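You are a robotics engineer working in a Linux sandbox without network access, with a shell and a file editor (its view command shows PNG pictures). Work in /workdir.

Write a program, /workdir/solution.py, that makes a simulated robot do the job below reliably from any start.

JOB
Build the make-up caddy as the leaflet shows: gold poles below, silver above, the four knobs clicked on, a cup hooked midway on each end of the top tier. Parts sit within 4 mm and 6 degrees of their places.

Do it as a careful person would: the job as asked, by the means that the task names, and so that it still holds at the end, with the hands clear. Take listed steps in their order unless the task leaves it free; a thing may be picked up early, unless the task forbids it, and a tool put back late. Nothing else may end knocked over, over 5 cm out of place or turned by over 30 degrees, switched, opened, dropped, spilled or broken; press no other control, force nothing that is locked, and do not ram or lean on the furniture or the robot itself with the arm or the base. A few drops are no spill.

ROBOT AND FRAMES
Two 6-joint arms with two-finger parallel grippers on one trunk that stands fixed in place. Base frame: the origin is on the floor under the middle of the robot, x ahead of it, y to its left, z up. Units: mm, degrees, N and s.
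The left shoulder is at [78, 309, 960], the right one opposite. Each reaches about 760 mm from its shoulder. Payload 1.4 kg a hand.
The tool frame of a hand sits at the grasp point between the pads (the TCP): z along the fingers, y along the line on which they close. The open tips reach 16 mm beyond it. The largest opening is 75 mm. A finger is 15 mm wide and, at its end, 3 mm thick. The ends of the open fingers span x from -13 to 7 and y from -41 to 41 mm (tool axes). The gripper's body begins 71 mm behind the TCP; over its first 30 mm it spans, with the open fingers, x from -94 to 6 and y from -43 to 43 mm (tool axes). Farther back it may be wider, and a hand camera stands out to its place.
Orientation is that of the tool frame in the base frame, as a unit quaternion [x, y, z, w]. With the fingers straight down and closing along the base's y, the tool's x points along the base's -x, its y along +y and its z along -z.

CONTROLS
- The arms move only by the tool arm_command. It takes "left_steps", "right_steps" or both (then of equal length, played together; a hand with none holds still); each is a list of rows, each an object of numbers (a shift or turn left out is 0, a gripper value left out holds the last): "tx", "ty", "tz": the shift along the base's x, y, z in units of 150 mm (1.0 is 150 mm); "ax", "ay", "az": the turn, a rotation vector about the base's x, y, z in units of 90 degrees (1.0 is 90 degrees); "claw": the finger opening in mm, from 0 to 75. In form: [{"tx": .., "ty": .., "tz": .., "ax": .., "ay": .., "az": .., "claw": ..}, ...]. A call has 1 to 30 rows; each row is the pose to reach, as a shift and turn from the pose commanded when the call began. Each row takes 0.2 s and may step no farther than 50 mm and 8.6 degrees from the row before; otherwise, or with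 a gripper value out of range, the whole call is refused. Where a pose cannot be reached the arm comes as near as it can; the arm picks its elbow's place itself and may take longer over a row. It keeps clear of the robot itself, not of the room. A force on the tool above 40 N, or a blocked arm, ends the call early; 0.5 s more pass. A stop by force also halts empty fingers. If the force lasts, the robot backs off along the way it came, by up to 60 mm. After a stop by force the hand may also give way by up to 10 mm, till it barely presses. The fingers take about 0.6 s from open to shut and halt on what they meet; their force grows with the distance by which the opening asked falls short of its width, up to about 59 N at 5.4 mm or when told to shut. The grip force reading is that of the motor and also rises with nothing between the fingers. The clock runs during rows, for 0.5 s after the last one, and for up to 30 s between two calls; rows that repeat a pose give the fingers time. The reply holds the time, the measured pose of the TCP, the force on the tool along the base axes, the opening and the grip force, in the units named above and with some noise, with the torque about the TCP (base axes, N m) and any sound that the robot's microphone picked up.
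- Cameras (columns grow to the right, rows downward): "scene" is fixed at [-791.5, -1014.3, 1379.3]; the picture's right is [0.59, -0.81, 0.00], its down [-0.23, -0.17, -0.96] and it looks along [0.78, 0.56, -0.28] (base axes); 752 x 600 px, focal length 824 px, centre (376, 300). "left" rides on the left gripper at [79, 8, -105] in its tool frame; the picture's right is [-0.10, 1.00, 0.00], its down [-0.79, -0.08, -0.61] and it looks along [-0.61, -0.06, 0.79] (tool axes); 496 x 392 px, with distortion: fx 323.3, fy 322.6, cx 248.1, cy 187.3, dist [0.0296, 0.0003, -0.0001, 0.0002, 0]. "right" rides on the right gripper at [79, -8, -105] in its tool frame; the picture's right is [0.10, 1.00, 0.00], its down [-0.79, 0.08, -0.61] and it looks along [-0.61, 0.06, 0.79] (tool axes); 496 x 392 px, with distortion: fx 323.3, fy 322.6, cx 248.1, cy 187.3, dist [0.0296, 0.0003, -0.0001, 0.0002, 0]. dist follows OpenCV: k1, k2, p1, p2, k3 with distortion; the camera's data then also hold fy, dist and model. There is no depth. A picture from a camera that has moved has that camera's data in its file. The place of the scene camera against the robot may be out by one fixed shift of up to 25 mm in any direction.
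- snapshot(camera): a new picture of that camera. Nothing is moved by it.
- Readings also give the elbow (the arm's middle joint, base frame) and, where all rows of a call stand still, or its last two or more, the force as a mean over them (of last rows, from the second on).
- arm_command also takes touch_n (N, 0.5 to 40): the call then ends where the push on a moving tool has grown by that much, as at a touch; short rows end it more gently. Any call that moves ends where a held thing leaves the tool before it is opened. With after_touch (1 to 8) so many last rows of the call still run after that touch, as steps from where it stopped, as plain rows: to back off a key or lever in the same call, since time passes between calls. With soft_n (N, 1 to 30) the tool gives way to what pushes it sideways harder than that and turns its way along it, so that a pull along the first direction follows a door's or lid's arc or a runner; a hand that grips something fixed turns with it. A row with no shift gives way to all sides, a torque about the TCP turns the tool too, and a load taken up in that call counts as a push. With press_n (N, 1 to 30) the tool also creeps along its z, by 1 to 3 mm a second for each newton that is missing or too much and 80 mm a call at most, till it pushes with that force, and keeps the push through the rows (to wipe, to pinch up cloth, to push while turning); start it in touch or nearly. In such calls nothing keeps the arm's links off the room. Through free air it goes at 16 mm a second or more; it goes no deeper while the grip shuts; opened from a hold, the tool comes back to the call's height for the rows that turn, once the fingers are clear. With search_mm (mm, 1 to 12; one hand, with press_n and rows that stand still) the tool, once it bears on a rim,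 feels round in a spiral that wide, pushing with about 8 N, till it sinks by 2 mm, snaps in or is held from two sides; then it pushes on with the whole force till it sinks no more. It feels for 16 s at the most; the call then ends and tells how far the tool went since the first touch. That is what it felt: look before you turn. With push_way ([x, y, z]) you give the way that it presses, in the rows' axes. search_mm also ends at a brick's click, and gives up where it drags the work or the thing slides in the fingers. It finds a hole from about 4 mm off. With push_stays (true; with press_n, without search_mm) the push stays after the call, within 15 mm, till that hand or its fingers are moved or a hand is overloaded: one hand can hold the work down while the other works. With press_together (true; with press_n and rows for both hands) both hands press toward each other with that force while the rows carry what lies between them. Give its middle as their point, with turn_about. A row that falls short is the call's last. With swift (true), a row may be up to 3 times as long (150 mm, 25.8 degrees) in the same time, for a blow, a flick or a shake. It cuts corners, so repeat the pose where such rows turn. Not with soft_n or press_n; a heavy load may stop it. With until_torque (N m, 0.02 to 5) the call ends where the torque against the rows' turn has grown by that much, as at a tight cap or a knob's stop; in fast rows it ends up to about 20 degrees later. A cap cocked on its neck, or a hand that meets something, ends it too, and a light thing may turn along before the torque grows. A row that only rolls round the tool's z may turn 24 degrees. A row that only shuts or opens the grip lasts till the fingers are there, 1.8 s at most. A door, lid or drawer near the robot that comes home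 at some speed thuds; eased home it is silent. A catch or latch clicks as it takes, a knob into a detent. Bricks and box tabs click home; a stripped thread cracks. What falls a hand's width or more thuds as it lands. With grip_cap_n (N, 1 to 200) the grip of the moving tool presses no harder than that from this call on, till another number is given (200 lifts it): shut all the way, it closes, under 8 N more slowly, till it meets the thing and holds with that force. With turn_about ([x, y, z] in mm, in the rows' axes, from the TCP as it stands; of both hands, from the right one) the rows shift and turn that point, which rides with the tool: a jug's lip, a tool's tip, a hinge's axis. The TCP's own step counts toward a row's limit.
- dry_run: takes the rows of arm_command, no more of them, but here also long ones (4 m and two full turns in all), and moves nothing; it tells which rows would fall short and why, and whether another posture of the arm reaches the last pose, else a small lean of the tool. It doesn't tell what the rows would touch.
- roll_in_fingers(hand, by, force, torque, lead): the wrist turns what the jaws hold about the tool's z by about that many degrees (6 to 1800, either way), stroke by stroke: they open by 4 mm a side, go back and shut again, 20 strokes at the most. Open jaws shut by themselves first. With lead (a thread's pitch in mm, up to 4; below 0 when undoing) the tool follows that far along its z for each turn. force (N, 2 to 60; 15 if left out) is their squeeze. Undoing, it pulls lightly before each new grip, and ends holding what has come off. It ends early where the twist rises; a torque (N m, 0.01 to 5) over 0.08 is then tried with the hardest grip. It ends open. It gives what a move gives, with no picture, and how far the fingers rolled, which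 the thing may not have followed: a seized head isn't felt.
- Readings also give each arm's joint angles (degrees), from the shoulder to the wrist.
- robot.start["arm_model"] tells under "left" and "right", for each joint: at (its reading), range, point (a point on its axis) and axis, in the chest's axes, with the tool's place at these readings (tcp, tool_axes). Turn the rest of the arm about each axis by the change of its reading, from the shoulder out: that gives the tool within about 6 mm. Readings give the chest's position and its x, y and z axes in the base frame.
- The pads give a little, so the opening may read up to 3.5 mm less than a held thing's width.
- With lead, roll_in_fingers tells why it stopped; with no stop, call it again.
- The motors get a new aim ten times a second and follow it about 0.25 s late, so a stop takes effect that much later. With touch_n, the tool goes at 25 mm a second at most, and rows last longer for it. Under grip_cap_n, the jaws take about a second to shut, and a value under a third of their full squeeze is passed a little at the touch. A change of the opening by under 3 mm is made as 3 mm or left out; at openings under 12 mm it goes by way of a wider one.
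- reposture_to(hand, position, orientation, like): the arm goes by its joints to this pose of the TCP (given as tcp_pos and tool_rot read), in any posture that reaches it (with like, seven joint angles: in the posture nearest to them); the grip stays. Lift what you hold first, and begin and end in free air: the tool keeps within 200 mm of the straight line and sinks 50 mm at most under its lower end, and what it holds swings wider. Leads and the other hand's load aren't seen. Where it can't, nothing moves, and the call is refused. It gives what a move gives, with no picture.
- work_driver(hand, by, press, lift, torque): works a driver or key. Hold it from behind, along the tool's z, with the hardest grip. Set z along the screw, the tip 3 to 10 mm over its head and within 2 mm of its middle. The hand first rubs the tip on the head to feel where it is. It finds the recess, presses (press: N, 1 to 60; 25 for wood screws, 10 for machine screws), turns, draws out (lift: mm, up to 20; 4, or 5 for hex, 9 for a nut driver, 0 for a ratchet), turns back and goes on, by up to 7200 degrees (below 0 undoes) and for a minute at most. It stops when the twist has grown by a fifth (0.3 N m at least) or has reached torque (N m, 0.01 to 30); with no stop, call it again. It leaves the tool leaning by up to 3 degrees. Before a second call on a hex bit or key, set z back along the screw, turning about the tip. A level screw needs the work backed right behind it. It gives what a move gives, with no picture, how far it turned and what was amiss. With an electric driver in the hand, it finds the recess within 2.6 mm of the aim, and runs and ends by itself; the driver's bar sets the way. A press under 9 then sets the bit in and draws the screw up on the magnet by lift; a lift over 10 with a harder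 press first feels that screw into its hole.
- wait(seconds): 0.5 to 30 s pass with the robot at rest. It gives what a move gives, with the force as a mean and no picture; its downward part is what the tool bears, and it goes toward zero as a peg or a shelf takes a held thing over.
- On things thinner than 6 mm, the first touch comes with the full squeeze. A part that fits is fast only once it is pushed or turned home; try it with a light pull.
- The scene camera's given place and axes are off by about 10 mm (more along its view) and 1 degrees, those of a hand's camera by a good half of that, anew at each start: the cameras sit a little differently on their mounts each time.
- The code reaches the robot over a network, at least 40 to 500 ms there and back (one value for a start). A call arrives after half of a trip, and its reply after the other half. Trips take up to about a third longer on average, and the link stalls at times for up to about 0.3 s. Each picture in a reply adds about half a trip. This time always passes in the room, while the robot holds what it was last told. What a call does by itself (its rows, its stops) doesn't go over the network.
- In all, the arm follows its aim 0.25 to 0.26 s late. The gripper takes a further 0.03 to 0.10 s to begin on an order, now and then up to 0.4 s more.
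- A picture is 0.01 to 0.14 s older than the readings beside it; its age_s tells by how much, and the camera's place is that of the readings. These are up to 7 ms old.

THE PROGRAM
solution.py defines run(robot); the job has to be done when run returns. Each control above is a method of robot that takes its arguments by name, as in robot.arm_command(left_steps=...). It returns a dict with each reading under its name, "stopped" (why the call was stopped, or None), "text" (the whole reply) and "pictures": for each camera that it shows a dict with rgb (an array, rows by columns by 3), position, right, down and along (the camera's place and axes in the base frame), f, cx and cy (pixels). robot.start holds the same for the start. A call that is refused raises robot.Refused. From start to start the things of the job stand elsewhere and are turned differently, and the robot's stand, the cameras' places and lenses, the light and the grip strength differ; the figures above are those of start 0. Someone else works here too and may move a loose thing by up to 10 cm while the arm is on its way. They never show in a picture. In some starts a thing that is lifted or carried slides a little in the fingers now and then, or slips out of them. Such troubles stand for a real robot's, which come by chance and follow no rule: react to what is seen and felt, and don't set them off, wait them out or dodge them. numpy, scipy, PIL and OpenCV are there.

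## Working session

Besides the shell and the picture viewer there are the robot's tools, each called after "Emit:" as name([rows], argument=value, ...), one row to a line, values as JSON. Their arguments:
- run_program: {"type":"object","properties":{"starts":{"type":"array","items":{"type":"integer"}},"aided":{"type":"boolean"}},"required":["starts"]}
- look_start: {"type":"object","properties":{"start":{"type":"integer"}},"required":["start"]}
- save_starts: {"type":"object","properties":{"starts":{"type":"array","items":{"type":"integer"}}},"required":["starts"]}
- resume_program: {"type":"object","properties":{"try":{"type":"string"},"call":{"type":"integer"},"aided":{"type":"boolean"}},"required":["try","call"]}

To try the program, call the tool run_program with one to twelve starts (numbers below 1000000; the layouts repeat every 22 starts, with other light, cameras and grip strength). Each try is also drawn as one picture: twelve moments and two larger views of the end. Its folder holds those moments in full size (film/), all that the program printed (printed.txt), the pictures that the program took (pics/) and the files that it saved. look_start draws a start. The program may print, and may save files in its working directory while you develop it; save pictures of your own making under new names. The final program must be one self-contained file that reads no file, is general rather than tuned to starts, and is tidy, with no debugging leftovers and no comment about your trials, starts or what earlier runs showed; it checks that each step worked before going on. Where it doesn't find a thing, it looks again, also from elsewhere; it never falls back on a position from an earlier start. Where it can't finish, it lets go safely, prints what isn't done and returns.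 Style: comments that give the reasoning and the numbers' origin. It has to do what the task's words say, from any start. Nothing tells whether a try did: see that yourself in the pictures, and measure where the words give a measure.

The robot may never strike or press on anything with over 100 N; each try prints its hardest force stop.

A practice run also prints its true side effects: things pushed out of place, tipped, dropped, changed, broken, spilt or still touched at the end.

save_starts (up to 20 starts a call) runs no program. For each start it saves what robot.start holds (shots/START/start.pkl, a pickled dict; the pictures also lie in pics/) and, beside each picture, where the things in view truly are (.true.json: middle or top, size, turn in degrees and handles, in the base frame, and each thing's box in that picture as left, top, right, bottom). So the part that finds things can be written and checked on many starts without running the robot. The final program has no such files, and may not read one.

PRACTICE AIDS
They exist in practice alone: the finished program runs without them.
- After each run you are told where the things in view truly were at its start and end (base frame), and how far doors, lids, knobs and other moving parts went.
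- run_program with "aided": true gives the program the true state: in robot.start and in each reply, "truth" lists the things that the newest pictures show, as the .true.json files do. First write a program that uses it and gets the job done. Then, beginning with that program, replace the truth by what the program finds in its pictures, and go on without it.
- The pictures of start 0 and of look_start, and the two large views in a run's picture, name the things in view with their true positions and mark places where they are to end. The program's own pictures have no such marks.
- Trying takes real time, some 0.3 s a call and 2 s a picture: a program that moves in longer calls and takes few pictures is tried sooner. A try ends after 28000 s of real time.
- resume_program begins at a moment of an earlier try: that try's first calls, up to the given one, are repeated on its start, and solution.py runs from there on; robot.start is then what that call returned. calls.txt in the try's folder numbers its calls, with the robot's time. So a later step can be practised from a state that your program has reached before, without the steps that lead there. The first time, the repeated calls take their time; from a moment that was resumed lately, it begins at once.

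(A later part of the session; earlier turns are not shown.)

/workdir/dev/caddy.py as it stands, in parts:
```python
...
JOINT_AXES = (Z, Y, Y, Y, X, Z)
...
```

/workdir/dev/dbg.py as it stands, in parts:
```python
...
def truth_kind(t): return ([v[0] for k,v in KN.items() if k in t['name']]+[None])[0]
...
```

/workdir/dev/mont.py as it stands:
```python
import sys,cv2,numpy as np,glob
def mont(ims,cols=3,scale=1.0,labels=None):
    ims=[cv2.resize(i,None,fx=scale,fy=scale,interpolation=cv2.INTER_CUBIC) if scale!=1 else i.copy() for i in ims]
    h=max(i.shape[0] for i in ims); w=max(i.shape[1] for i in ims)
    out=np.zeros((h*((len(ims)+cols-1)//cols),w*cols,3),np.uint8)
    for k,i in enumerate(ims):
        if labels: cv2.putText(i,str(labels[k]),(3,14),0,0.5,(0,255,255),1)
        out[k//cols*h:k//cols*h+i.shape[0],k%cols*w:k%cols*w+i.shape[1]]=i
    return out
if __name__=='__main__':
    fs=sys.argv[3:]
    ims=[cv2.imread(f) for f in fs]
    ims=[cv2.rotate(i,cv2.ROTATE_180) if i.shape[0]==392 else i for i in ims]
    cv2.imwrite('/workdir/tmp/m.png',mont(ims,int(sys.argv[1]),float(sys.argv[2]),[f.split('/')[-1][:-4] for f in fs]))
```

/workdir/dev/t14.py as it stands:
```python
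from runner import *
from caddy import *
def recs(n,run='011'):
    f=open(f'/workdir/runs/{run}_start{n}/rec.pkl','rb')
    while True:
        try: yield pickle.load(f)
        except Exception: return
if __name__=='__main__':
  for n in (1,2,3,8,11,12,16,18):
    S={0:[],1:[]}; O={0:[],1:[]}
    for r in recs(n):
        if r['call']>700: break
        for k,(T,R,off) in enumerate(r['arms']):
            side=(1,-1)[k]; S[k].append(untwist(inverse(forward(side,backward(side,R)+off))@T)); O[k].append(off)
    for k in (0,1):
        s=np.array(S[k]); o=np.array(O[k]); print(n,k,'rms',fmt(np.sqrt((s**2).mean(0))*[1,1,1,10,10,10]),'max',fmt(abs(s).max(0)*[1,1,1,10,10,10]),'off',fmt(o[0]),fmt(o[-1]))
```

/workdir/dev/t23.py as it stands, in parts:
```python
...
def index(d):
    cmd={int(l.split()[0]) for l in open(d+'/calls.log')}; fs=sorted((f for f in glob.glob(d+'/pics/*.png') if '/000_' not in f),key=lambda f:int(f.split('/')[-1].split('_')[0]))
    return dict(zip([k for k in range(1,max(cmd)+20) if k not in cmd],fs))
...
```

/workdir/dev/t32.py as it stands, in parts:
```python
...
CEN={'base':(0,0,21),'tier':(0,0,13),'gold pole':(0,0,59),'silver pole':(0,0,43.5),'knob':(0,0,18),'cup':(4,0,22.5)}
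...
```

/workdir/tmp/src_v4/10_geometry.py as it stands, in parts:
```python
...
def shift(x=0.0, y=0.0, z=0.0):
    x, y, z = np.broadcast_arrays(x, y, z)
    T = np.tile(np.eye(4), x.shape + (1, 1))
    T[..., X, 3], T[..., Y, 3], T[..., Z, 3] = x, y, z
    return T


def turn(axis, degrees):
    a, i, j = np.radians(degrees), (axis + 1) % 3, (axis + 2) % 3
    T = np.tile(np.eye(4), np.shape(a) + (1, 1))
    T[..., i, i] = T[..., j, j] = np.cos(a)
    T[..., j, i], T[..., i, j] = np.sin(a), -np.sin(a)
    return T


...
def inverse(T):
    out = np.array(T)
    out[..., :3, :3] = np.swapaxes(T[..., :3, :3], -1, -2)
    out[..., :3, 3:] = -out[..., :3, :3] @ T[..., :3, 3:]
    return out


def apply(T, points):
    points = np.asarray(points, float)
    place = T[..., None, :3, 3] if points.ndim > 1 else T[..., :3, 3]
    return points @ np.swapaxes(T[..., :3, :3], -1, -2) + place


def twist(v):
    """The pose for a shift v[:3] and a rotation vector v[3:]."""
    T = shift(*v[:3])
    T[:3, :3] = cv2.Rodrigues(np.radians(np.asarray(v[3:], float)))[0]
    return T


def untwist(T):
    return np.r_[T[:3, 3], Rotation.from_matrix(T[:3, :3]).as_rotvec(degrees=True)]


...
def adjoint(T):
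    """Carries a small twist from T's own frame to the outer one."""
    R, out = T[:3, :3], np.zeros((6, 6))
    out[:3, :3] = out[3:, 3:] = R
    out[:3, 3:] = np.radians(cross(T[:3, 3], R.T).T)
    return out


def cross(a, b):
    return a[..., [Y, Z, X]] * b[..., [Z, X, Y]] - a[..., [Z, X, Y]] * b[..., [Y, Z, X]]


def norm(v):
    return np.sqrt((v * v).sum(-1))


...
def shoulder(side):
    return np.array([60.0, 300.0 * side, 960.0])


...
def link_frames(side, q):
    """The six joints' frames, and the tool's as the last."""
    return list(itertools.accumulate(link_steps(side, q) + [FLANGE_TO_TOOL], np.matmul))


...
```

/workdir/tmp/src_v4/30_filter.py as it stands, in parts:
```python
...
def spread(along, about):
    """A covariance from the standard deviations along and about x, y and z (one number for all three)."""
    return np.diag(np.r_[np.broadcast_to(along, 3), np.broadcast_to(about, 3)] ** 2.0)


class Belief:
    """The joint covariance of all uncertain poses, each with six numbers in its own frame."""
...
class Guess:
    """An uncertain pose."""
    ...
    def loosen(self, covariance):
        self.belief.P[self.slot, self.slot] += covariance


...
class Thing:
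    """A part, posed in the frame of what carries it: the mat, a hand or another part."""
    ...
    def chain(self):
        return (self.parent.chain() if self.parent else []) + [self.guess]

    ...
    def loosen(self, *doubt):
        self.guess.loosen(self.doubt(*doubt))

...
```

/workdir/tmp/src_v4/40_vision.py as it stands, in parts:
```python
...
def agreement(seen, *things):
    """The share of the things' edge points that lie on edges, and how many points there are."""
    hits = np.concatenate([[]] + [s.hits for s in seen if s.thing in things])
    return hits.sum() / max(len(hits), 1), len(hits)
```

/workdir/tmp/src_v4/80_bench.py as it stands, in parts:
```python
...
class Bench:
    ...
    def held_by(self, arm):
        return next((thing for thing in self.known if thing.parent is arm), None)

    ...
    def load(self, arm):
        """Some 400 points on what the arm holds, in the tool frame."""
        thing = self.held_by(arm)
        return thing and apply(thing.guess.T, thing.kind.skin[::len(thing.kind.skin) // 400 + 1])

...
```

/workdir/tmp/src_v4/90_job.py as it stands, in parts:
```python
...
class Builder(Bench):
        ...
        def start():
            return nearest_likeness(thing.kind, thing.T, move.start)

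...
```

View /workdir/tmp/m.png

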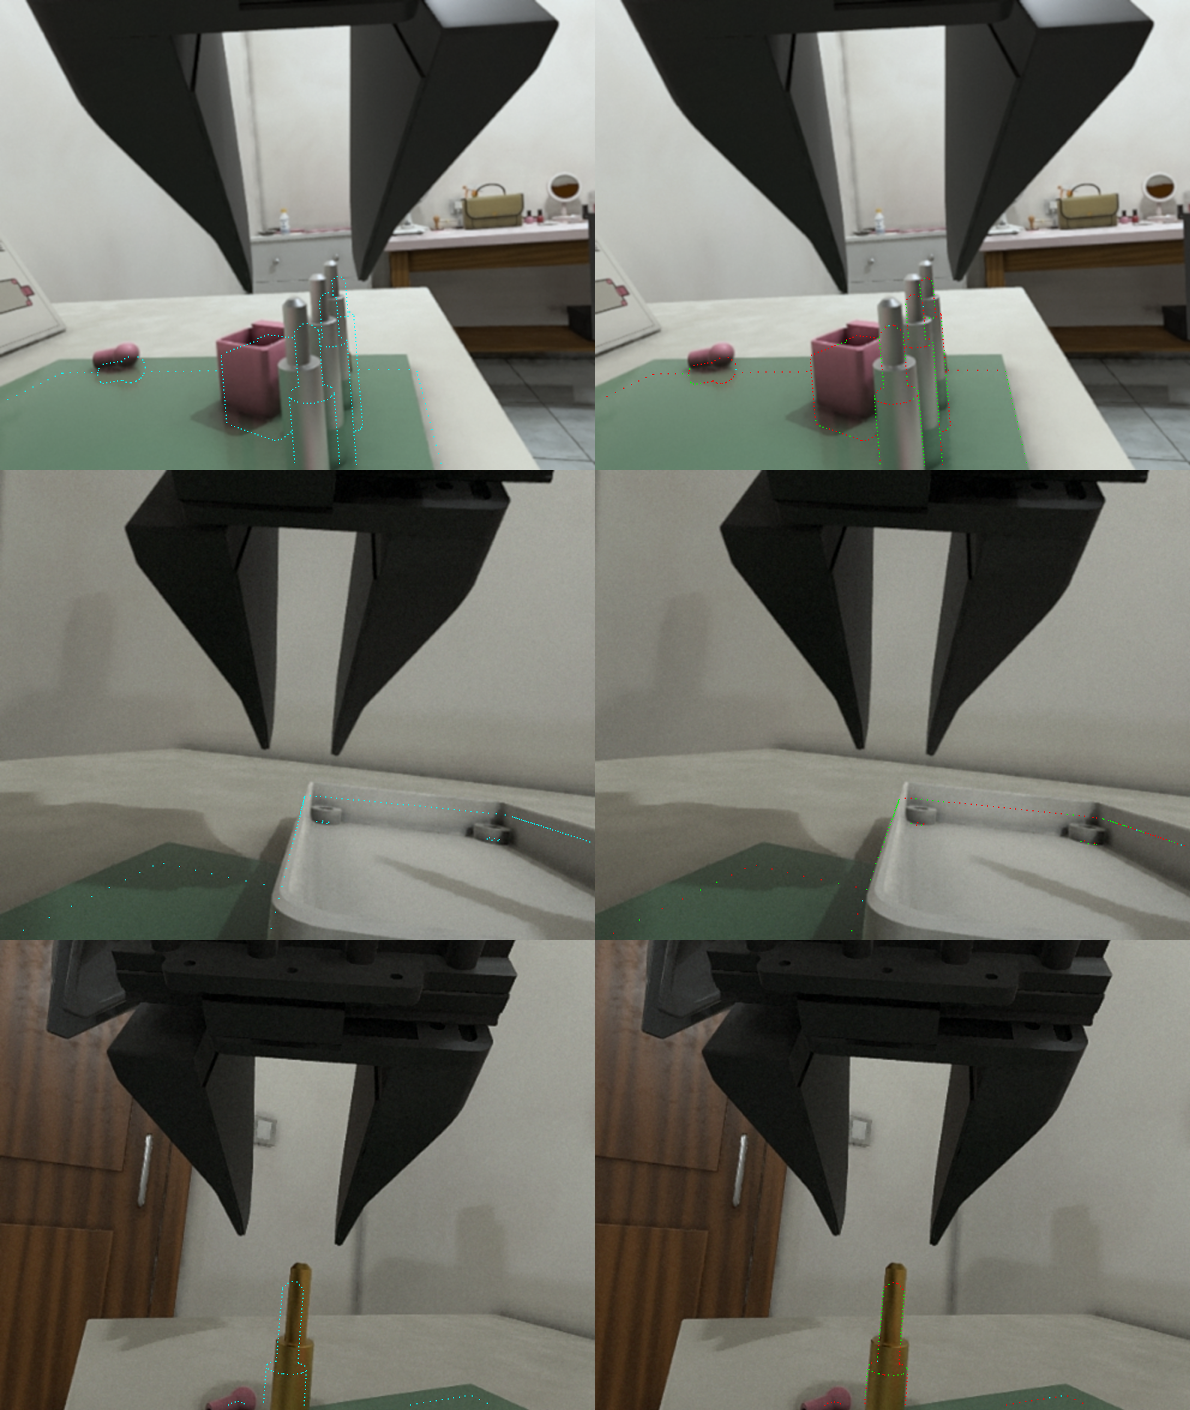

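```bash
cd /workdir/dev; python3 - <<'EOF'
from t14 import *
r=list(recs(7,'015'))[40]
for t in r['truth'][:16]: print({k:v for k,v in t.items() if k!='box'})
import glob
print(glob.glob('/workdir/runs/015_start7/pics/*')[:6])
EOF
sed -n 1,60p ba.py | cut -c1-200
```

```text
{'name': 'pink caddy base', 'centre': [440.0, -81.0, 775.0], 'size': [200.0, 120.0, 42.0], 'yaw': 91.0, 'tilt': 0, 'foot_top_z': [754.0, 796.0]}
{'name': 'white caddy tier', 'centre': [567.0, 123.0, 766.0], 'size': [200.0, 120.0, 26.0], 'yaw': 16.0, 'tilt': 4, 'foot_top_z': [745.0, 788.0]}
{'name': 'white caddy tier', 'centre': [507.0, -501.0, 808.0], 'size': [200.0, 120.0, 26.0], 'yaw': -79.0, 'tilt': 1, 'foot_top_z': [794.0, 823.0]}
{'name': 'long gold pole', 'centre': [487.0, 8.0, 833.0], 'size': [14.0, 14.0, 118.0], 'yaw': -30.0, 'tilt': 0, 'foot_top_z': [774.0, 892.0]}
{'name': 'short silver pole', 'centre': [295.0, -487.0, 797.0], 'size': [14.0, 14.0, 87.0], 'yaw': -89.0, 'tilt': 0, 'foot_top_z': [754.0, 841.0]}
{'name': 'long gold pole', 'centre': [391.0, 6.0, 833.0], 'size': [14.0, 14.0, 118.0], 'yaw': -59.0, 'tilt': 0, 'foot_top_z': [774.0, 892.0]}
{'name': 'short silver pole', 'centre': [294.0, -435.0, 797.0], 'size': [14.0, 14.0, 87.0], 'yaw': -89.0, 'tilt': 0, 'foot_top_z': [754.0, 841.0]}
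{'name': 'long gold pole', 'centre': [393.0, -169.0, 833.0], 'size': [14.0, 14.0, 118.0], 'yaw': -104.0, 'tilt': 0, 'foot_top_z': [774.0, 892.0]}
{'name': 'short silver pole', 'centre': [293.0, -383.0, 797.0], 'size': [14.0, 14.0, 87.0], 'yaw': -89.0, 'tilt': 0, 'foot_top_z': [754.0, 841.0]}
{'name': 'long gold pole', 'centre': [489.0, -168.0, 833.0], 'size': [14.0, 14.0, 118.0], 'yaw': -149.0, 'tilt': 0, 'foot_top_z': [774.0, 892.0]}
{'name': 'short silver pole', 'centre': [292.0, -331.0, 797.0], 'size': [14.0, 14.0, 87.0], 'yaw': -89.0, 'tilt': 0, 'foot_top_z': [754.0, 841.0]}
{'name': 'pink hanging cup', 'centre': [339.0, 131.0, 776.0], 'size': [44.0, 42.0, 45.0], 'yaw': 36.0, 'tilt': 0, 'foot_top_z': [754.0, 799.0]}
{'name': 'pink hanging cup', 'centre': [342.0, -440.0, 776.0], 'size': [44.0, 42.0, 45.0], 'yaw': 155.0, 'tilt': 0, 'foot_top_z': [754.0, 799.0]}
{'name': 'pink ball knob', 'centre': [389.0, 192.0, 764.0], 'size': [21.0, 21.0, 36.0], 'yaw': 132.0, 'tilt': 83, 'foot_top_z': [751.0, 776.0]}
{'name': 'pink ball knob', 'centre': [236.0, -263.0, 758.0], 'size': [21.0, 21.0, 36.0], 'yaw': -126.0, 'tilt': 107, 'foot_top_z': [740.0, 776.0]}
{'name': 'pink ball knob', 'centre': [271.0, -286.0, 764.0], 'size': [21.0, 21.0, 36.0], 'yaw': 117.0, 'tilt': 83, 'foot_top_z': [751.0, 776.0]}
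['/workdir/runs/015_start7/pics/147_right.json', '/workdir/runs/015_start7/pics/459_right.png', '/workdir/runs/015_start7/pics/576_scene.json', '/workdir/runs/015_start7/pics/178_left.png', '/workdir/runs/015_start7/pics/090_right.png', '/workdir/runs/015_start7/pics/007_left.json']
from vis0 import *
from mont import mont
import scipy.sparse as sp, scipy.sparse.linalg as spl
def world(log):
    th={}
    for p in log:
        for t in p['truth']:
            if 'knob' in t['name']: continue
            th[tuple(t['centre'])]=from_truth(t)
    th=[t for t in th.values() if t['tilt']<10]
    g=sorted([t for t in th if t['name']=='gold'],key=lambda t:t['c'][1]); s=sorted([t for t in th if t['name']=='silver'],key=lambda t:t['c'][1])
    P=np.array([t['c'][:2] for t in g+s]); d=P[:len(g)].mean(0)-P[len(g):].mean(0); a=math.degrees(math.atan2(d[1],d[0]))-90
    c=(np.array(g[0]['c'])+s[-1]['c'])/2; c[2]=754
    th.append(dict(name='mat',T=pose(Rz(a),c+Rz(a)@[115,0,0]),tilt=0))
    for t in g: th.append(dict(name='holder',T=t['T'].copy(),tilt=0))
    for t in th:
        t['T0']=t['T'].copy(); t['dof']=[0,1,5] if t['tilt']==0 else list(range(6))
        if t['name'] in('gold','silver','holder'): t['dof']=[0,1,3,4] if t['name']!='holder' else [0,1]
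    return th
def bundle(sets,dim,free,reach,its=2,intr=False):
    S=shapes(dim); OB=[[observe(v,th,S,reach) for v in vs] for vs,th in sets]
    for it in range(its):
        S=shapes(dim); Sd=[shapes({**dim,k:dim[k]+.05}) for k in free]
        n=len(free)+4; rows=[]; H=None; idx=[]
        for vs,th in sets:
            for v in vs: v.ix=n; n+=6
            for t in th: t['ix']=n; n+=len(t['dof'])
        H=np.zeros((n,n)); g=np.zeros(n); tot=[]
        for (vs,th),ob in zip(sets,OB):
            for v,obs in zip(vs,ob):
                if not obs: continue
                r=resid(v,th,S,obs); w=np.concatenate([c['w'] for c in obs])/(1+(r/max(.35,reach/6))**2); cols=[]; J=[]
                tot.append(r[w>0.05])
                for k in range(len(free)): cols.append(k); J.append((resid(v,th,Sd[k],obs)-r)/.05)
                if intr:
                    for k,(nm,d) in enumerate([('f',np.array([1.,1])),('c',np.array([1.,0])),('c',np.array([0,1.])),('k',.01)]):
                        o=getattr(v,nm); setattr(v,nm,o+d*.1); cols.append(len(free)+k); J.append((resid(v,th,S,obs)-r)/.1); setattr(v,nm,o)
                T=v.T
                for a in range(6):
                    x=np.zeros(6); x[a]=.1 if a<3 else 5e-4; v.T=T@twist(x); J.append((resid(v,th,S,obs)-r)/x[a]); cols.append(v.ix+a)
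                v.T=T
                for c in obs:
                    t=th[c['k']]; T=t['T']
                    for m,a in enumerate(t['dof']):
                        x=np.zeros(6); x[a]=.1 if a<3 else 5e-4; t['T']=T@twist(x); J.append((resid(v,th,S,obs)-r)/x[a]); cols.append(t['ix']+m)
                    t['T']=T
                J=np.array(J).T; H[np.ix_(cols,cols)]+=J.T@(J*w[:,None]); g[cols]+=J.T@(w*r)
            for t in th:
                D=inv(t['T0'])@t['T']; e=np.r_[D[:3,3],np.radians(vr(D[:3,:3]))][t['dof']]
                W=(np.array([1/.4**2]*3+[1/.02**2]*3)*(1e-2 if t['name'] in('mat','cup') else 1))[t['dof']]; ii=t['ix']+np.arange(len(e)); H[ii,ii]+=W; g[ii]+=W*e
            for v in vs: ii=v.ix+np.arange(6); H[ii,ii]+=[1e-2]*3+[100]*3
        ii=np.arange(len(free)+4); H[ii,ii]+=1
        x=-np.linalg.solve(H,g)
        for k,f in enumerate(free): dim[f]=round(dim[f]+x[k],3)
        for vs,th in sets:
            for v in vs:
                v.T=v.T@twist(x[v.ix:v.ix+6]); k=len(free); v.f=v.f+x[k]; v.c=v.c+x[k+1:k+3]; v.k+=.01*x[k+3]
            for t in th: d=np.zeros(6); d[t['dof']]=x[t['ix']:t['ix']+len(t['dof'])]; t['T']=t['T']@twist(d)
    r=np.concatenate(tot); print('reach',reach,'n',len(r),'med',np.median(abs(r)).round(3))
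if __name__=='__main__':
```

```bash
cd /workdir/dev; cat > t35.py <<'EOF'
"""true camera poses of recorded looks -> tmp/cams_N.pkl"""
from t33 import *
import copy
END={1:844,3:835,4:630,7:500,16:690}
for n in map(int,sys.argv[1:]):
    R=list(recs(n,'015')); out=[]; lastq={}
    first=load(glob.glob(f'/workdir/runs/015_start{n}/ck/survey_*')[0])
    tr=[t for r in R[:3] for t in r['truth']]
    rows={k:np.unique([t['centre'] for t in tr if k in t['name']],axis=0) for k in ('gold','silver')}
    assert len(rows['gold'])==4 and len(rows['silver'])==4,rows
    d=rows['gold'].mean(0)-rows['silver'].mean(0); mid=(rows['gold'].mean(0)+rows['silver'].mean(0))/2
    mat=shift(mid[0],mid[1],754)@turn(Z,math.degrees(math.atan2(d[1],d[0]))-90)@shift(115)
    for r in R:
        if r['call']>END.get(n,9999) or len(r['merits'])>2: continue
        b,views,things=load(f'/workdir/runs/015_start{n}/lk/%04d.pkl'%r['call']); M=mat@inverse(b.mat.T)
        for v in views:
            arm=[a for a in b.arms if v.chain[-1] is a.mount][0]
            if (n,arm.name)==(4,'right') or abs(lastq.get(arm.name,1e3)-arm.q).max()<4: continue
            lastq[arm.name]=arm.q; cam0=M@v.T; best=None
            for dz in (0,-6,-12,5):
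                B=Belief(); W=[]; want=[]
                for x in b.known:
                    T=M@x.T; k=x.kind.name; cov=spread(1.5,1.5); held=x.parent in b.arms
                    if k in CEN and not held:
                        p=apply(T,CEN[k]); ts=[t for t in r['truth'] if truth_kind(t) is x.kind and norm(t['centre']-p)<9]
                        if ts:
                            T=shift(*(ts[0]['centre']-p))@T
                            cov=spread(.35,(.4,.4,.7)) if k!='cup' else spread(.8,1)
                    if k in('mat','holder','peg'): cov=spread((.4,.4,.2),(.02,.02,.08))
                    t=Thing(B,x.kind,None,T,spread(0,0)); t.guess.loosen(np.eye(6)*0); 
                    a=adjoint(shift(*x.kind.shape.middle)); t.guess.loosen(a@cov@a.T); W.append(t)
                    if not held and k!='peg': want.append(t)
                w=copy.copy(v); g=Guess(B,np.eye(4),spread(5,1)); w.chain=[shift(z=dz)@cam0,g]; P=B.P.copy()
                seen=fit(B,[w],W,want,12); sh,cnt=agreement(seen,*want)
                if best is None or (sh-.35)*cnt>best['score']+2:
                    C=B.P[g.slot,g.slot]; H=np.linalg.inv(C)-np.linalg.inv(spread(5,1))
                    best=dict(score=(sh-.35)*cnt,share=sh,count=cnt,T=w.T,H=H,C=C,dz=dz)
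                if sh>.78: break
            best.update(n=n,call=r['call'],side=arm.side,q=arm.q,mount=arm.mount.T,mount0=first.arms[arm.side<0].mount.T,held=bool(b.held_by(arm)) and b.held_by(arm).kind.name,cam0=cam0,width=arm.width)
            out.append(best)
    pickle.dump(out,open(f'/workdir/tmp/cams_{n}.pkl','wb')); print(n,len(out),np.percentile([o['share'] for o in out],[10,25,50]).round(2),np.percentile([o['count'] for o in out],[10,50]),flush=True)
EOF
(timeout 560 python3 t35.py 1 3 7 4 > ../tmp/a.txt 2>&1 &  timeout 560 python3 t35.py 13 14 16 18 > ../tmp/b.txt 2>&1; wait); cat ../tmp/a.txt ../tmp/b.txt
```

```text
1 122 [0.78 0.83 0.87] [ 92.2 306.5]
3 116 [0.83 0.86 0.89] [107.  307.5]
7 77 [0.73 0.8  0.85] [ 97. 354.]
4 42 [0.49 0.76 0.81] [103.4 333.5]
13 112 [0.81 0.85 0.89] [101.2 341.5]
14 128 [0.8  0.84 0.87] [116.4 356.5]
16 92 [0.75 0.78 0.84] [124.2 340.5]
18 127 [0.77 0.8  0.84] [108.6 301. ]
```

```bash
cd /workdir/dev; cat > t36.py <<'EOF'
from t14 import *
import glob
D=[o for f in sorted(glob.glob('/workdir/tmp/cams_*.pkl')) for o in pickle.load(open(f,'rb')) if o['share']>.72 and o['count']>70]
keys=sorted({(o['n'],o['side']) for o in D}); print(len(D),len(keys))
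def torques(side,q):
    F=link_frames(side,q); pts={'el':F[2][:3,3],'wr':F[3][:3,3],'hand':apply(F[6],[-35,0,-105.]),'tcp':F[6][:3,3]}
    return {(j,k):F[j][:3,JOINT_AXES[j]]@np.cross(p-F[j][:3,3],[0,0,-1.])/100 for j in range(1,6) for k,p in pts.items()}
def jac(side,q,mount):
    F=link_frames(side,q); cam=F[6]@mount; A=adjoint(inverse(cam))
    return cam,np.array([(A@adjoint(F[j]))[:,3+JOINT_AXES[j]] for j in range(6)]).T,A,F
def run(feats,per=(),S=spread((1,1,1),.15),show=True,extra=(),sig=None):
    nper=12+len(per); N=len(keys)*nper+len(feats); x=np.zeros(N); 
    prior=np.r_[np.tile(np.r_[2,2,2,3,3,3,.7,.4,.7,.2,.2,.2,[p[1] for p in per]],len(keys)),np.full(len(feats),10.)]
    for it in range(4):
        H=np.diag(prior**-2.); g=-x/prior**2; R=[]; cost=0
        for o in D:
            k=keys.index((o['n'],o['side']))*nper; t=o.setdefault('t',torques(o['side'],o['q']))
            Fq=np.zeros((6,N)); Fq[:,k:k+6]=np.eye(6); Fc=np.zeros((6,N))
            cols=[(len(keys)*nper+i,f) for i,f in enumerate(feats)]+[(k+12+i,p[0]) for i,p in enumerate(per)]
            for i,f in cols:
                v=f(o)
                if v[0]=='q': Fq[:,i]=v[1]
            cam,J,A,F=jac(o['side'],o['q']+Fq@x,o['mount0']@twist(x[k+6:k+12]))
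            for i,f in cols:
                v=f(o)
                if v[0]=='l': Fc[:,i]=A@adjoint(F[v[1]] if v[1]>=0 else shift(*shoulder(o['side'])))@v[2]
            Jx=J@Fq+Fc; Jx[:,k+6:k+12]=np.eye(6); r=untwist(inverse(cam@twist(Fc@x))@o['T'])
            W=np.linalg.inv(np.linalg.inv(o['H']+np.eye(6)*1e-4)+S); m=r@W@r; w=1/(1+m/12); cost+=12*np.log(1+m/12)
            H+=w*Jx.T@W@Jx; g+=w*Jx.T@W@r
            rr=S@W@r if 0 else np.linalg.solve(o['H']+np.linalg.inv(spread(5,1)),o['H']@r)
            p=apply(inverse(o['mount0']),[0,0,0.]); R.append(np.r_[cam[:3,:3]@(rr[:3]+np.radians(np.cross(rr[3:],p))),rr[3:]])
        x+=np.linalg.solve(H,g)
    R=np.array(R); sd=np.sqrt(np.diag(np.linalg.inv(H)))
    print('cost %.0f'%cost,'rms',R.std(0).round(2),'p99',np.percentile(abs(R),99,axis=0).round(1),'coef',x[len(keys)*nper:].round(3),'+-',sd[len(keys)*nper:].round(2),'per sd',x[:len(keys)*nper].reshape(-1,nper).std(0).round(2),flush=True)
    return x,R
def tq(j,k): return lambda o:('q',np.eye(6)[j]*o['t'][j,k])
def link(j,a,mirror=False): return lambda o:('l',j,np.eye(6)[a]*(o['side'] if mirror else 1))
if __name__=='__main__':
    run([])
    run([tq(1,'hand')])
    run([tq(1,'hand'),tq(2,'hand'),tq(3,'hand'),tq(4,'hand')])
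    run([tq(1,'el'),tq(1,'wr'),tq(1,'hand'),tq(2,'wr'),tq(2,'hand'),tq(3,'hand'),tq(4,'hand'),tq(5,'hand')])
EOF
time python3 t36.py
```

```text
752 15
cost 8711 rms [12.42  6.87  6.85  0.67  3.73  1.95] p99 [ 8.2 11.5 11.1  0.9  0.7  0.8] coef [] +- [] per sd [0.62 1.77 2.16 3.15 0.86 1.44 1.15 0.56 1.84 0.15 0.16 0.31]
cost 8163 rms [12.42  6.86  6.59  0.66  3.73  1.95] p99 [ 8.2 11.6  7.8  0.8  0.7  0.9] coef [0.28] +- [0.01] per sd [0.61 1.7  2.11 3.16 0.88 1.44 1.11 0.54 2.03 0.17 0.15 0.29]
cost 8098 rms [12.41  6.85  6.59  0.66  3.73  1.95] p99 [ 7.9 11.5  7.7  0.8  0.7  0.9] coef [ 0.28 -0.07  0.37  0.64] +- [0.01 0.03 0.05 0.07] per sd [0.62 1.7  2.09 3.12 0.88 1.44 1.11 0.46 1.96 0.2  0.14 0.29]
cost 8076 rms [12.4   6.86  6.59  0.66  3.73  1.96] p99 [ 7.8 11.4  7.6  0.8  0.7  0.9] coef [ 0.3  -0.23  0.22  0.29 -0.1   0.42  0.63  1.72] +- [0.07 0.1  0.06 0.12 0.09 0.08 0.07 1.23] per sd [0.62 1.71 2.1  3.12 0.88 1.44 1.14 0.47 1.97 0.2  0.14 0.3 ]
real	0m19.315s
user	0m19.147s
sys	0m0.108s
```

```bash
cd /workdir/dev; sed -i "s/'rms',R.std(0).round(2),'p99',np.percentile(abs(R),99,axis=0).round(1)/'p68',np.percentile(abs(R),68,axis=0).round(2),'p98',np.percentile(abs(R),98,axis=0).round(1)/" t36.py; python3 - <<'EOF'
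from t36 import *
G=[tq(1,'hand'),tq(2,'hand'),tq(3,'hand'),tq(4,'hand')]
x,R=run(G)
import collections
for k in keys:
    i=[j for j,o in enumerate(D) if (o['n'],o['side'])==k]; print(k,len(i),np.median(R[i],0).round(1),np.percentile(abs(R[i]-np.median(R[i],0)),68,axis=0).round(1))
x,R=run(G,[(link(-1,a),10) for a in range(3)])
print(x[:len(keys)*15].reshape(-1,15)[:,12:].round(1))
x,R=run(G,[(link(-1,a),10) for a in range(3)]+[(link(-1,a),1) for a in (3,4)])
print(np.c_[keys,x[:len(keys)*17].reshape(-1,17)[:,12:].round(1)])
EOF
python3 - <<'EOF'
import pickle,glob
for f in sorted(glob.glob('/workdir/shots/*/start.pkl'))[:8]:
    s=pickle.load(open(f,'rb')); print(f,s.get('chest position'),s.get('chest axes'))
EOF
```

```text
752 15
cost 8098 p68 [2.29 2.48 2.02 0.28 0.22 0.29] p98 [ 7.1 10.3  7.   0.7  0.6  0.8] coef [ 0.28 -0.07  0.37  0.64] +- [0.01 0.03 0.05 0.07] per sd [0.62 1.7  2.09 3.12 0.88 1.44 1.11 0.46 1.96 0.2  0.14 0.29]
(1, -1) 59 [ 0.4  0.6 -0.3  0.   0.  -0. ] [1.1 1.8 1.  0.3 0.2 0.3]
(1, 1) 51 [-0.9  0.3  0.3 -0.1 -0.1  0.1] [1.3 1.5 1.8 0.2 0.3 0.4]
(3, -1) 38 [-0.6 -0.5 -0.   0.   0.   0. ] [1.3 1.5 1.7 0.2 0.2 0.2]
(3, 1) 72 [ 0.5 -0.3 -0.5  0.  -0.1  0. ] [1.1 1.5 1.5 0.5 0.2 0.4]
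(4, 1) 32 [ 1.8 -0.3 -1.  -0.1  0.  -0. ] [1.2 3.4 4.6 0.3 0.1 0.3]
(7, -1) 46 [ 1.6  0.1 -0.6  0.   0.   0. ] [1.8 3.8 2.3 0.3 0.1 0.3]
(7, 1) 20 [ 1.9  2.4 -1.  -0.1 -0.1 -0.1] [2.6 4.1 4.4 0.3 0.2 0.5]
(13, -1) 61 [-3.2 -0.2 -0.2 -0.  -0.1 -0.1] [3.3 5.2 2.9 0.2 0.3 0.2]
(13, 1) 47 [-0.4  0.2  0.1 -0.1  0.  -0. ] [1.3 1.5 1.  0.2 0.2 0.3]
(14, -1) 64 [-2.7 -1.  -0.  -0.   0.  -0. ] [2.1 5.6 2.3 0.3 0.2 0.2]
(14, 1) 59 [-1.3  0.9  0.3 -0.  -0.   0.1] [2.3 2.8 2.6 0.2 0.2 0.3]
(16, -1) 53 [ 2.7  1.2 -0.2 -0.1  0.   0. ] [2.2 7.  3.2 0.4 0.2 0.3]
(16, 1) 33 [-0.4  0.   0.5 -0.  -0.  -0. ] [1.  1.7 1.5 0.2 0.2 0.2]
(18, -1) 51 [-0.7 -0.5  0.2 -0.1  0.  -0. ] [1.7 1.4 1.1 0.2 0.2 0.2]
(18, 1) 66 [-0.9  0.1  0.3 -0.   0.  -0. ] [1.3 1.2 2.3 0.3 0.2 0.3]
cost 4352 p68 [0.99 1.25 1.15 0.26 0.19 0.25] p98 [3.  3.3 4.5 0.7 0.5 0.6] coef [0.17 0.06 0.34 0.4 ] +- [0.01 0.02 0.04 0.06] per sd [ 0.34  0.24  0.33  2.86  0.89  1.52  0.55  0.29  0.58  0.15  0.08  0.12 11.53  2.17  2.2 ]
[[  2.2   1.5  -0.4]
 [ -8.   -1.4   1.4]
 [-10.2  -2.6   1.6]
 [  1.2  -1.2   0.5]
 [ 14.1   0.1  -5.2]
 [  9.8  -0.8  -1. ]
 [ 22.2   4.9  -4.8]
 [-18.7  -0.1   0.8]
 [ -6.3  -0.    1.1]
 [-15.1  -0.7   0. ]
 [ -9.8   2.5   2.2]
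 [ 14.6   3.6  -1.7]
 [ -8.5   0.7   2.4]
 [ -6.9  -3.8   0.9]
 [ -5.5   0.6  -0.9]]
cost 2261 p68 [0.8  0.99 0.7  0.14 0.16 0.14] p98 [2.9 2.8 2.3 0.5 0.5 0.4] coef [0.11 0.01 0.32 0.97] +- [0.01 0.02 0.04 0.06] per sd [ 0.32  0.31  0.31  2.82  0.91  1.54  0.2   0.25  0.41  0.1   0.05  0.04 11.44  2.59  2.1   0.15  0.24]
[[  1.   -1.    1.1   0.5  -0.1   0.1  -0.9]
 [  1.    1.   -6.7   1.3   1.   -0.   -1.5]
 [  3.   -1.  -10.1  -3.7   1.1   0.1  -1.1]
 [  3.    1.    0.5   1.1   0.9  -0.1  -1.4]
 [  4.    1.   13.5   1.4  -3.5   0.2  -1.3]
 [  7.   -1.    8.5  -1.   -1.6  -0.1  -0.9]
 [  7.    1.   22.5   5.8  -5.4  -0.   -1.1]
 [ 13.   -1.  -19.2  -0.8   1.6   0.   -0.6]
 [ 13.    1.   -6.8   1.8   1.3  -0.2  -1.1]
 [ 14.   -1.  -15.5  -1.7   0.1   0.2  -0.7]
 [ 14.    1.   -9.6   3.8   2.4   0.3  -0.9]
 [ 16.   -1.   14.3   1.9  -2.   -0.2  -1. ]
 [ 16.    1.   -8.9   1.8   2.   -0.2  -1.2]
 [ 18.   -1.   -6.8  -4.7  -0.2  -0.2  -1. ]
 [ 18.    1.   -5.7   1.2  -1.5   0.1  -0.8]]
/workdir/shots/0/start.pkl [0.2, 0.0, 960.1] [[1.0, 0.0, 0.0], [0.0, 1.0, 0.0], [0.0, 0.0, 1.0]]
/workdir/shots/1/start.pkl [-0.1, -0.1, 960.0] [[1.0, 0.0, 0.0], [0.0, 1.0, 0.0], [0.0, 0.0, 1.0]]
/workdir/shots/10/start.pkl [0.1, -0.0, 960.0] [[1.0, 0.0, 0.0], [0.0, 1.0, 0.0], [0.0, 0.0, 1.0]]
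/workdir/shots/11/start.pkl [-0.0, 0.1, 960.0] [[1.0, 0.0, 0.0], [0.0, 1.0, 0.0], [0.0, 0.0, 1.0]]
/workdir/shots/12/start.pkl [-0.1, -0.0, 959.8] [[1.0, 0.0, 0.0], [0.0, 1.0, 0.0], [0.0, 0.0, 1.0]]
/workdir/shots/13/start.pkl [-0.1, -0.1, 959.8] [[1.0, 0.0, 0.0], [0.0, 1.0, 0.0], [0.0, 0.0, 1.0]]
/workdir/shots/14/start.pkl [-0.0, 0.0, 960.0] [[1.0, 0.0, 0.0], [0.0, 1.0, 0.0], [0.0, 0.0, 1.0]]
/workdir/shots/15/start.pkl [-0.1, -0.0, 960.1] [[1.0, 0.0, 0.0], [0.0, 1.0, 0.0], [0.0, 0.0, 1.0]]
```

```bash
cd /workdir/dev; cat > t37.py <<'EOF'
"""linearised feature search"""
from t36 import *
import t36
G=[tq(1,'hand'),tq(2,'hand'),tq(3,'hand'),tq(4,'hand')]
per0=[(link(-1,a),10) for a in range(3)]+[(link(-1,a),1) for a in (3,4)]
# linearise about per-arm offsets only
x,_=run(G,per0); nper=17
L=[]
for o in D:
    k=keys.index((o['n'],o['side']))*nper; cam,J,A,F=jac(o['side'],o['q']+x[k:k+6],o['mount0'])
    L.append(dict(o=o,k=k//nper,J=J,A=A,F=F,r=untwist(inverse(cam)@o['T'])+J@x[k:k+6],cam=cam))
def col(l,f):
    v=f(l['o'])
    if v[0]=='q': return l['J']@v[1]
    if v[0]=='m': return v[1]
    return l['A']@adjoint(l['F'][v[1]] if v[1]>=0 else shift(*shoulder(l['o']['side'])))@v[2]
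BASEP=[((lambda o,j=j:('q',np.eye(6)[j])),s) for j,s in enumerate((2,2,2,3,3,3))]+[((lambda o,j=j:('m',np.eye(6)[j])),s) for j,s in enumerate((.7,.4,.7,.2,.2,.2))]
r0=np.array([l['r'] for l in L]); kk=np.array([l['k'] for l in L]); Hs=np.array([l['o']['H'] for l in L])
import functools
@functools.cache
def cols(f): return np.array([col(l,f) for l in L])
def solve(feats,per,S=spread((.7,.7,.7),.1),show=False):
    per=BASEP+list(per); n=len(per); N=len(keys)*n+len(feats); Jx=np.zeros((len(L),6,N))
    for i,(f,s) in enumerate(per): Jx[np.arange(len(L)),:,kk*n+i]=cols(f)
    for i,f in enumerate(feats): Jx[:,:,len(keys)*n+i]=cols(f)
    prior=np.r_[np.tile([s for f,s in per],len(keys)),np.full(len(feats),10.)]
    C=np.linalg.inv(Hs+np.eye(6)*1e-4)+S; U=np.linalg.cholesky(np.linalg.inv(C)).swapaxes(1,2); A=U@Jx; b=(U@r0[...,None])[...,0]; w=np.ones(len(L))
    for it in range(3):
        Aw=(A*np.sqrt(w)[:,None,None]).reshape(-1,N); H=Aw.T@Aw+np.diag(prior**-2.); x=np.linalg.solve(H,Aw.T@(b*np.sqrt(w)[:,None]).ravel()); m=((b-A@x)**2).sum(1); w=1/(1+m/12)
    cost=(12*np.log(1+m/12)).sum()+((x/prior)**2).sum()+np.linalg.slogdet(H*np.outer(prior,prior))[1]
    if show:
        r=r0-Jx@x; rr=np.linalg.solve(Hs+np.linalg.inv(spread(5,1)),Hs@r[...,None])[...,0]
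        R=np.array([(adjoint(l['o']['mount0'])@v) for l,v in zip(L,rr)]); P=x[:len(keys)*n].reshape(-1,n)
        print('cost %.0f'%cost,'tool p68',np.percentile(abs(R),68,axis=0).round(2),'p98',np.percentile(abs(R),98,axis=0).round(1),'\n  coef',x[len(keys)*n:].round(3),'\n  per mean',P.mean(0).round(2),'\n  per sd',P.std(0).round(2))
        return P,R
    return cost
C={}
for j in range(-1,6):
    for a in range(6): C['l%d_%d'%(j,a)]=(link(j,a,a in(1,3,5)),(1.5 if a<3 else .25))
for j in range(1,6):
    for k in ('el','wr','hand','tcp'): C['t%d%s'%(j,k)]=(tq(j,k),.2)
for j in range(6):
    C['gear%d'%j]=((lambda o,j=j:('q',np.eye(6)[j]*o['q'][j]/57.3)),.4)
    C['cos%d'%j]=((lambda o,j=j:('q',np.eye(6)[j]*np.cos(np.radians(o['q'][j])))),.4)
    C['sin%d'%j]=((lambda o,j=j:('q',np.eye(6)[j]*np.sin(np.radians(o['q'][j])))),.4)
    if j: C['sign%d'%j]=((lambda o,j=j:('q',np.eye(6)[j]*np.tanh(o['t'][j,'hand']*8))),.2)
def basetq(o):
    F=link_frames(o['side'],o['q']); p=apply(F[6],[-35,0,-105.])-shoulder(o['side']); return ('l',-1,np.r_[0,0,0,np.cross(p,[0,0,-1.])/100])
C['basetq']=(basetq,.1)
if __name__=='__main__':
    feats=[]; per=[(link(-1,0),12)]; names=[]; cur=solve(feats,per)
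    for step in range(9):
        res=[(solve(feats+[f],per),'shared',k) for k,(f,s) in C.items()]+[(solve(feats,per+[(f,s)]),'per',k) for k,(f,s) in C.items() if ('per',k) not in names]
        res.sort(); print([(round(cur-c_),t,k) for c_,t,k in res[:6]],flush=True); cur,t,k=res[0]; names.append((t,k))
        if t=='shared': feats.append(C[k][0])
        else: per.append(C[k])
    print(names); solve(feats,per,show=True)
EOF
timeout 570 python3 t37.py
```

```text
752 15
cost 2261 p68 [0.8  0.99 0.7  0.14 0.16 0.14] p98 [2.9 2.8 2.3 0.5 0.5 0.4] coef [0.11 0.01 0.32 0.97] +- [0.01 0.02 0.04 0.06] per sd [ 0.32  0.31  0.31  2.82  0.91  1.54  0.2   0.25  0.41  0.1   0.05  0.04 11.44  2.59  2.1   0.15  0.24]
[(2290, 'per', 'l-1_4'), (2230, 'shared', 'l-1_4'), (892, 'per', 'l-1_3'), (719, 'shared', 'l-1_3'), (712, 'per', 't1tcp'), (663, 'shared', 't1tcp')]
[(655, 'shared', 'l4_2'), (655, 'shared', 'l5_2'), (538, 'shared', 'basetq'), (527, 'per', 'l4_2'), (527, 'per', 'l5_2'), (517, 'per', 'basetq')]
[(405, 'shared', 'basetq'), (392, 'per', 'basetq'), (366, 'shared', 't1tcp'), (356, 'shared', 't1hand'), (346, 'per', 't1tcp'), (339, 'per', 't1hand')]
[(259, 'per', 'l-1_1'), (215, 'shared', 'l-1_2'), (215, 'shared', 'l0_2'), (182, 'per', 'l-1_2'), (182, 'per', 'l0_2'), (179, 'shared', 'l-1_4')]
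[(193, 'shared', 'l-1_4'), (184, 'shared', 'l-1_2'), (184, 'shared', 'l0_2'), (159, 'per', 'l-1_2'), (159, 'per', 'l0_2'), (121, 'per', 'l-1_3')]
[(185, 'shared', 'l-1_2'), (185, 'shared', 'l0_2'), (159, 'per', 'l-1_2'), (159, 'per', 'l0_2'), (122, 'shared', 't4hand'), (119, 'shared', 'sign4')]
[(93, 'per', 'l-1_3'), (76, 'shared', 'gear0'), (70, 'shared', 'sin0'), (69, 'shared', 'sign4'), (68, 'shared', 'l4_4'), (67, 'shared', 't5el')]
[(62, 'shared', 't5el'), (62, 'shared', 't5wr'), (60, 'shared', 'gear0'), (60, 'shared', 'l4_4'), (59, 'shared', 'sign4'), (56, 'shared', 't4hand')]
[(35, 'shared', 'sign4'), (32, 'per', 'l-1_2'), (32, 'per', 'l0_2'), (32, 'shared', 't4hand'), (30, 'shared', 't4tcp'), (29, 'per', 'sign3')]
[('per', 'l-1_4'), ('shared', 'l4_2'), ('shared', 'basetq'), ('per', 'l-1_1'), ('shared', 'l-1_4'), ('shared', 'l-1_2'), ('per', 'l-1_3'), ('shared', 't5el'), ('shared', 'sign4')]
cost 4561 tool p68 [0.75 0.81 0.94 0.16 0.13 0.15] p98 [2.3 2.2 3.  0.4 0.4 0.4] 
  coef [ 4.73  0.14 -0.96 -2.74 -0.07  0.1 ] 
  per mean [ 0.09 -0.05  0.35 -0.41 -0.24  0.16  0.12 -0.24 -0.56  0.02 -0.03 -0.05 -1.1  -0.    0.91  0.05] 
  per sd [ 0.32  0.29  0.42  2.42  0.89  1.53  0.2   0.25  0.36  0.1   0.07  0.06 11.73  0.23  1.53  0.14]
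```

```bash
cd /workdir/dev; cat > t38.py <<'EOF'
from t37 import *
def sagp(p0):
    def f(o):
        F=link_frames(o['side'],o['q']); p=apply(F[6],p0)-shoulder(o['side']); return ('l',-1,np.r_[0,0,0,np.cross(p,[0,0,-1.])/100])
    return f
per=[(link(-1,0),12),(link(-1,1,True),2),(link(-1,2),1.5),(link(-1,3,True),.15),(link(-1,4),.25)]
sh=[C[k][0] for k in ('l4_2','l-1_4','l-1_2','l-1_1','l-1_3')]
for name,f in (('hand',sagp([-35,0,-105.])),('tcp',sagp([0,0,0.])),('flange',sagp([-44,0,-166.])),('t1wr',tq(1,'wr'))): print(name,round(solve(sh+[f],per)))
f=sagp([0,0,0.]); P,R=solve(sh+[f],per,show=True)
print(np.c_[keys,P[:,12:],P[:,:6]].round(2))
cur=solve(sh+[f],per)
res=[(solve(sh+[f,g],per),'shared',k) for k,(g,s) in C.items()]+[(solve(sh+[f],per+[(g,s)]),'per',k) for k,(g,s) in list(C.items())+[('sag',(f,.04))]]
res.sort(); print([(round(cur-c_),t,k) for c_,t,k in res[:14]])
for held in (False,'base','tier'):
    i=[j for j,o in enumerate(D) if o['held']==held]; print(held,len(i),np.median(R[i],0).round(2),np.percentile(abs(R[i]),90,axis=0).round(2))
for s in (spread((.5,.5,.5),.07),spread(.7,.1),spread(1,.15),spread(.5,.15),spread(.7,.2)):
    Cs=np.linalg.inv(Hs+np.eye(6)*1e-4)+s; print(np.sqrt(np.diag(s)),round(solve(sh+[f],per,s)+np.linalg.slogdet(Cs)[1].sum()))
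EOF
timeout 570 python3 t38.py
```

```text
752 15
cost 2261 p68 [0.8  0.99 0.7  0.14 0.16 0.14] p98 [2.9 2.8 2.3 0.5 0.5 0.4] coef [0.11 0.01 0.32 0.97] +- [0.01 0.02 0.04 0.06] per sd [ 0.32  0.31  0.31  2.82  0.91  1.54  0.2   0.25  0.41  0.1   0.05  0.04 11.44  2.59  2.1   0.15  0.24]
hand 4629
tcp 4642
flange 4646
t1wr 4668
cost 4642 tool p68 [0.76 0.77 0.97 0.17 0.13 0.16] p98 [2.3 2.3 3.1 0.5 0.4 0.4] 
  coef [ 4.79 -0.95 -2.77  0.94  0.06  0.1 ] 
  per mean [ 0.09  0.12  0.24 -0.35 -0.24  0.17  0.11 -0.23 -0.54  0.02 -0.03 -0.05 -1.39  0.   -0.    0.   -0.  ] 
  per sd [ 0.31  0.28  0.32  2.67  0.89  1.53  0.17  0.18  0.29  0.1   0.06  0.06 11.61  1.68  1.48  0.13  0.22]
[[  1.    -1.     1.72  -1.86   0.63  -0.09   0.27   0.64  -0.16   0.48   0.06  -1.59   0.59]
 [  1.     1.    -6.98  -0.99   0.65   0.01  -0.46  -0.01   0.45   0.38  -1.98   0.02  -1.31]
 [  3.    -1.    -9.29   1.82   0.92  -0.13  -0.06  -0.29   0.37  -0.05  -2.01   0.62  -2.67]
 [  3.     1.     0.87  -0.59   1.11  -0.11  -0.34  -0.07   0.64   0.18  -0.03   0.03  -0.64]
 [  4.     1.    14.45  -0.13  -2.48   0.11  -0.26  -0.15   0.54   0.05   3.66   0.18   1.03]
 [  7.    -1.     8.6   -0.2   -1.63   0.05   0.06   0.45  -0.17   0.57   1.86  -1.26  -0.81]
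 [  7.     1.    23.78   2.59  -2.39   0.02  -0.    -0.26   0.13   0.82   5.32  -0.47   2.75]
 [ 13.    -1.   -18.58  -1.01   1.2   -0.02   0.37  -0.1   -0.33   0.17  -4.32   0.83   2.96]
 [ 13.     1.    -5.93  -0.62   1.05  -0.12  -0.04  -0.01   0.08   0.3   -1.6    0.43   0.69]
 [ 14.    -1.   -15.18   0.27   0.34  -0.21   0.29   0.69  -0.08  -0.3   -3.1   -1.61  -0.79]
 [ 14.     1.    -9.46   1.92   2.49   0.27   0.09   0.37  -0.13   0.65  -2.61  -1.46   0.82]
 [ 16.    -1.    15.09  -3.5   -2.02   0.15   0.03  -0.23   0.01   0.46   3.4    0.2    1.67]
 [ 16.     1.    -8.13  -0.66   1.26  -0.11  -0.1    0.02   0.4   -0.02  -1.87   0.36  -0.08]
 [ 18.    -1.    -6.43   3.06  -0.34   0.15  -0.02  -0.1    0.04   0.19  -1.53   1.12  -1.87]
 [ 18.     1.    -5.31  -0.06  -0.85   0.02   0.16   0.33   0.05  -0.3   -0.47  -0.98   0.16]]
[(75, 'shared', 't5el'), (71, 'shared', 'l4_4'), (70, 'shared', 't5wr'), (52, 'per', 'l4_4'), (52, 'per', 't5el'), (40, 'shared', 'gear0'), (38, 'shared', 'sign4'), (35, 'shared', 'sin0'), (35, 'per', 'sign3'), (35, 'shared', 'sin4'), (34, 'per', 't5wr'), (32, 'shared', 't4hand'), (32, 'shared', 'gear4'), (31, 'shared', 'l3_0')]
False 455 [ 0.13  0.04 -0.02 -0.   -0.02 -0.01] [1.39 1.29 1.73 0.31 0.23 0.28]
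base 10 [ 0.59 -0.69 -0.03 -0.11  0.23 -0.14] [1.69 0.97 1.27 0.28 0.38 0.35]
tier 16 [ 0.53  0.01 -0.08  0.04  0.06 -0.08] [1.21 1.26 2.4  0.32 0.26 0.31]
[0.5  0.5  0.5  0.07 0.07 0.07] -3420
[0.7 0.7 0.7 0.1 0.1 0.1] -2912
[1.   1.   1.   0.15 0.15 0.15] -1860
[0.5  0.5  0.5  0.15 0.15 0.15] -2680
[0.7 0.7 0.7 0.2 0.2 0.2] -1843
```

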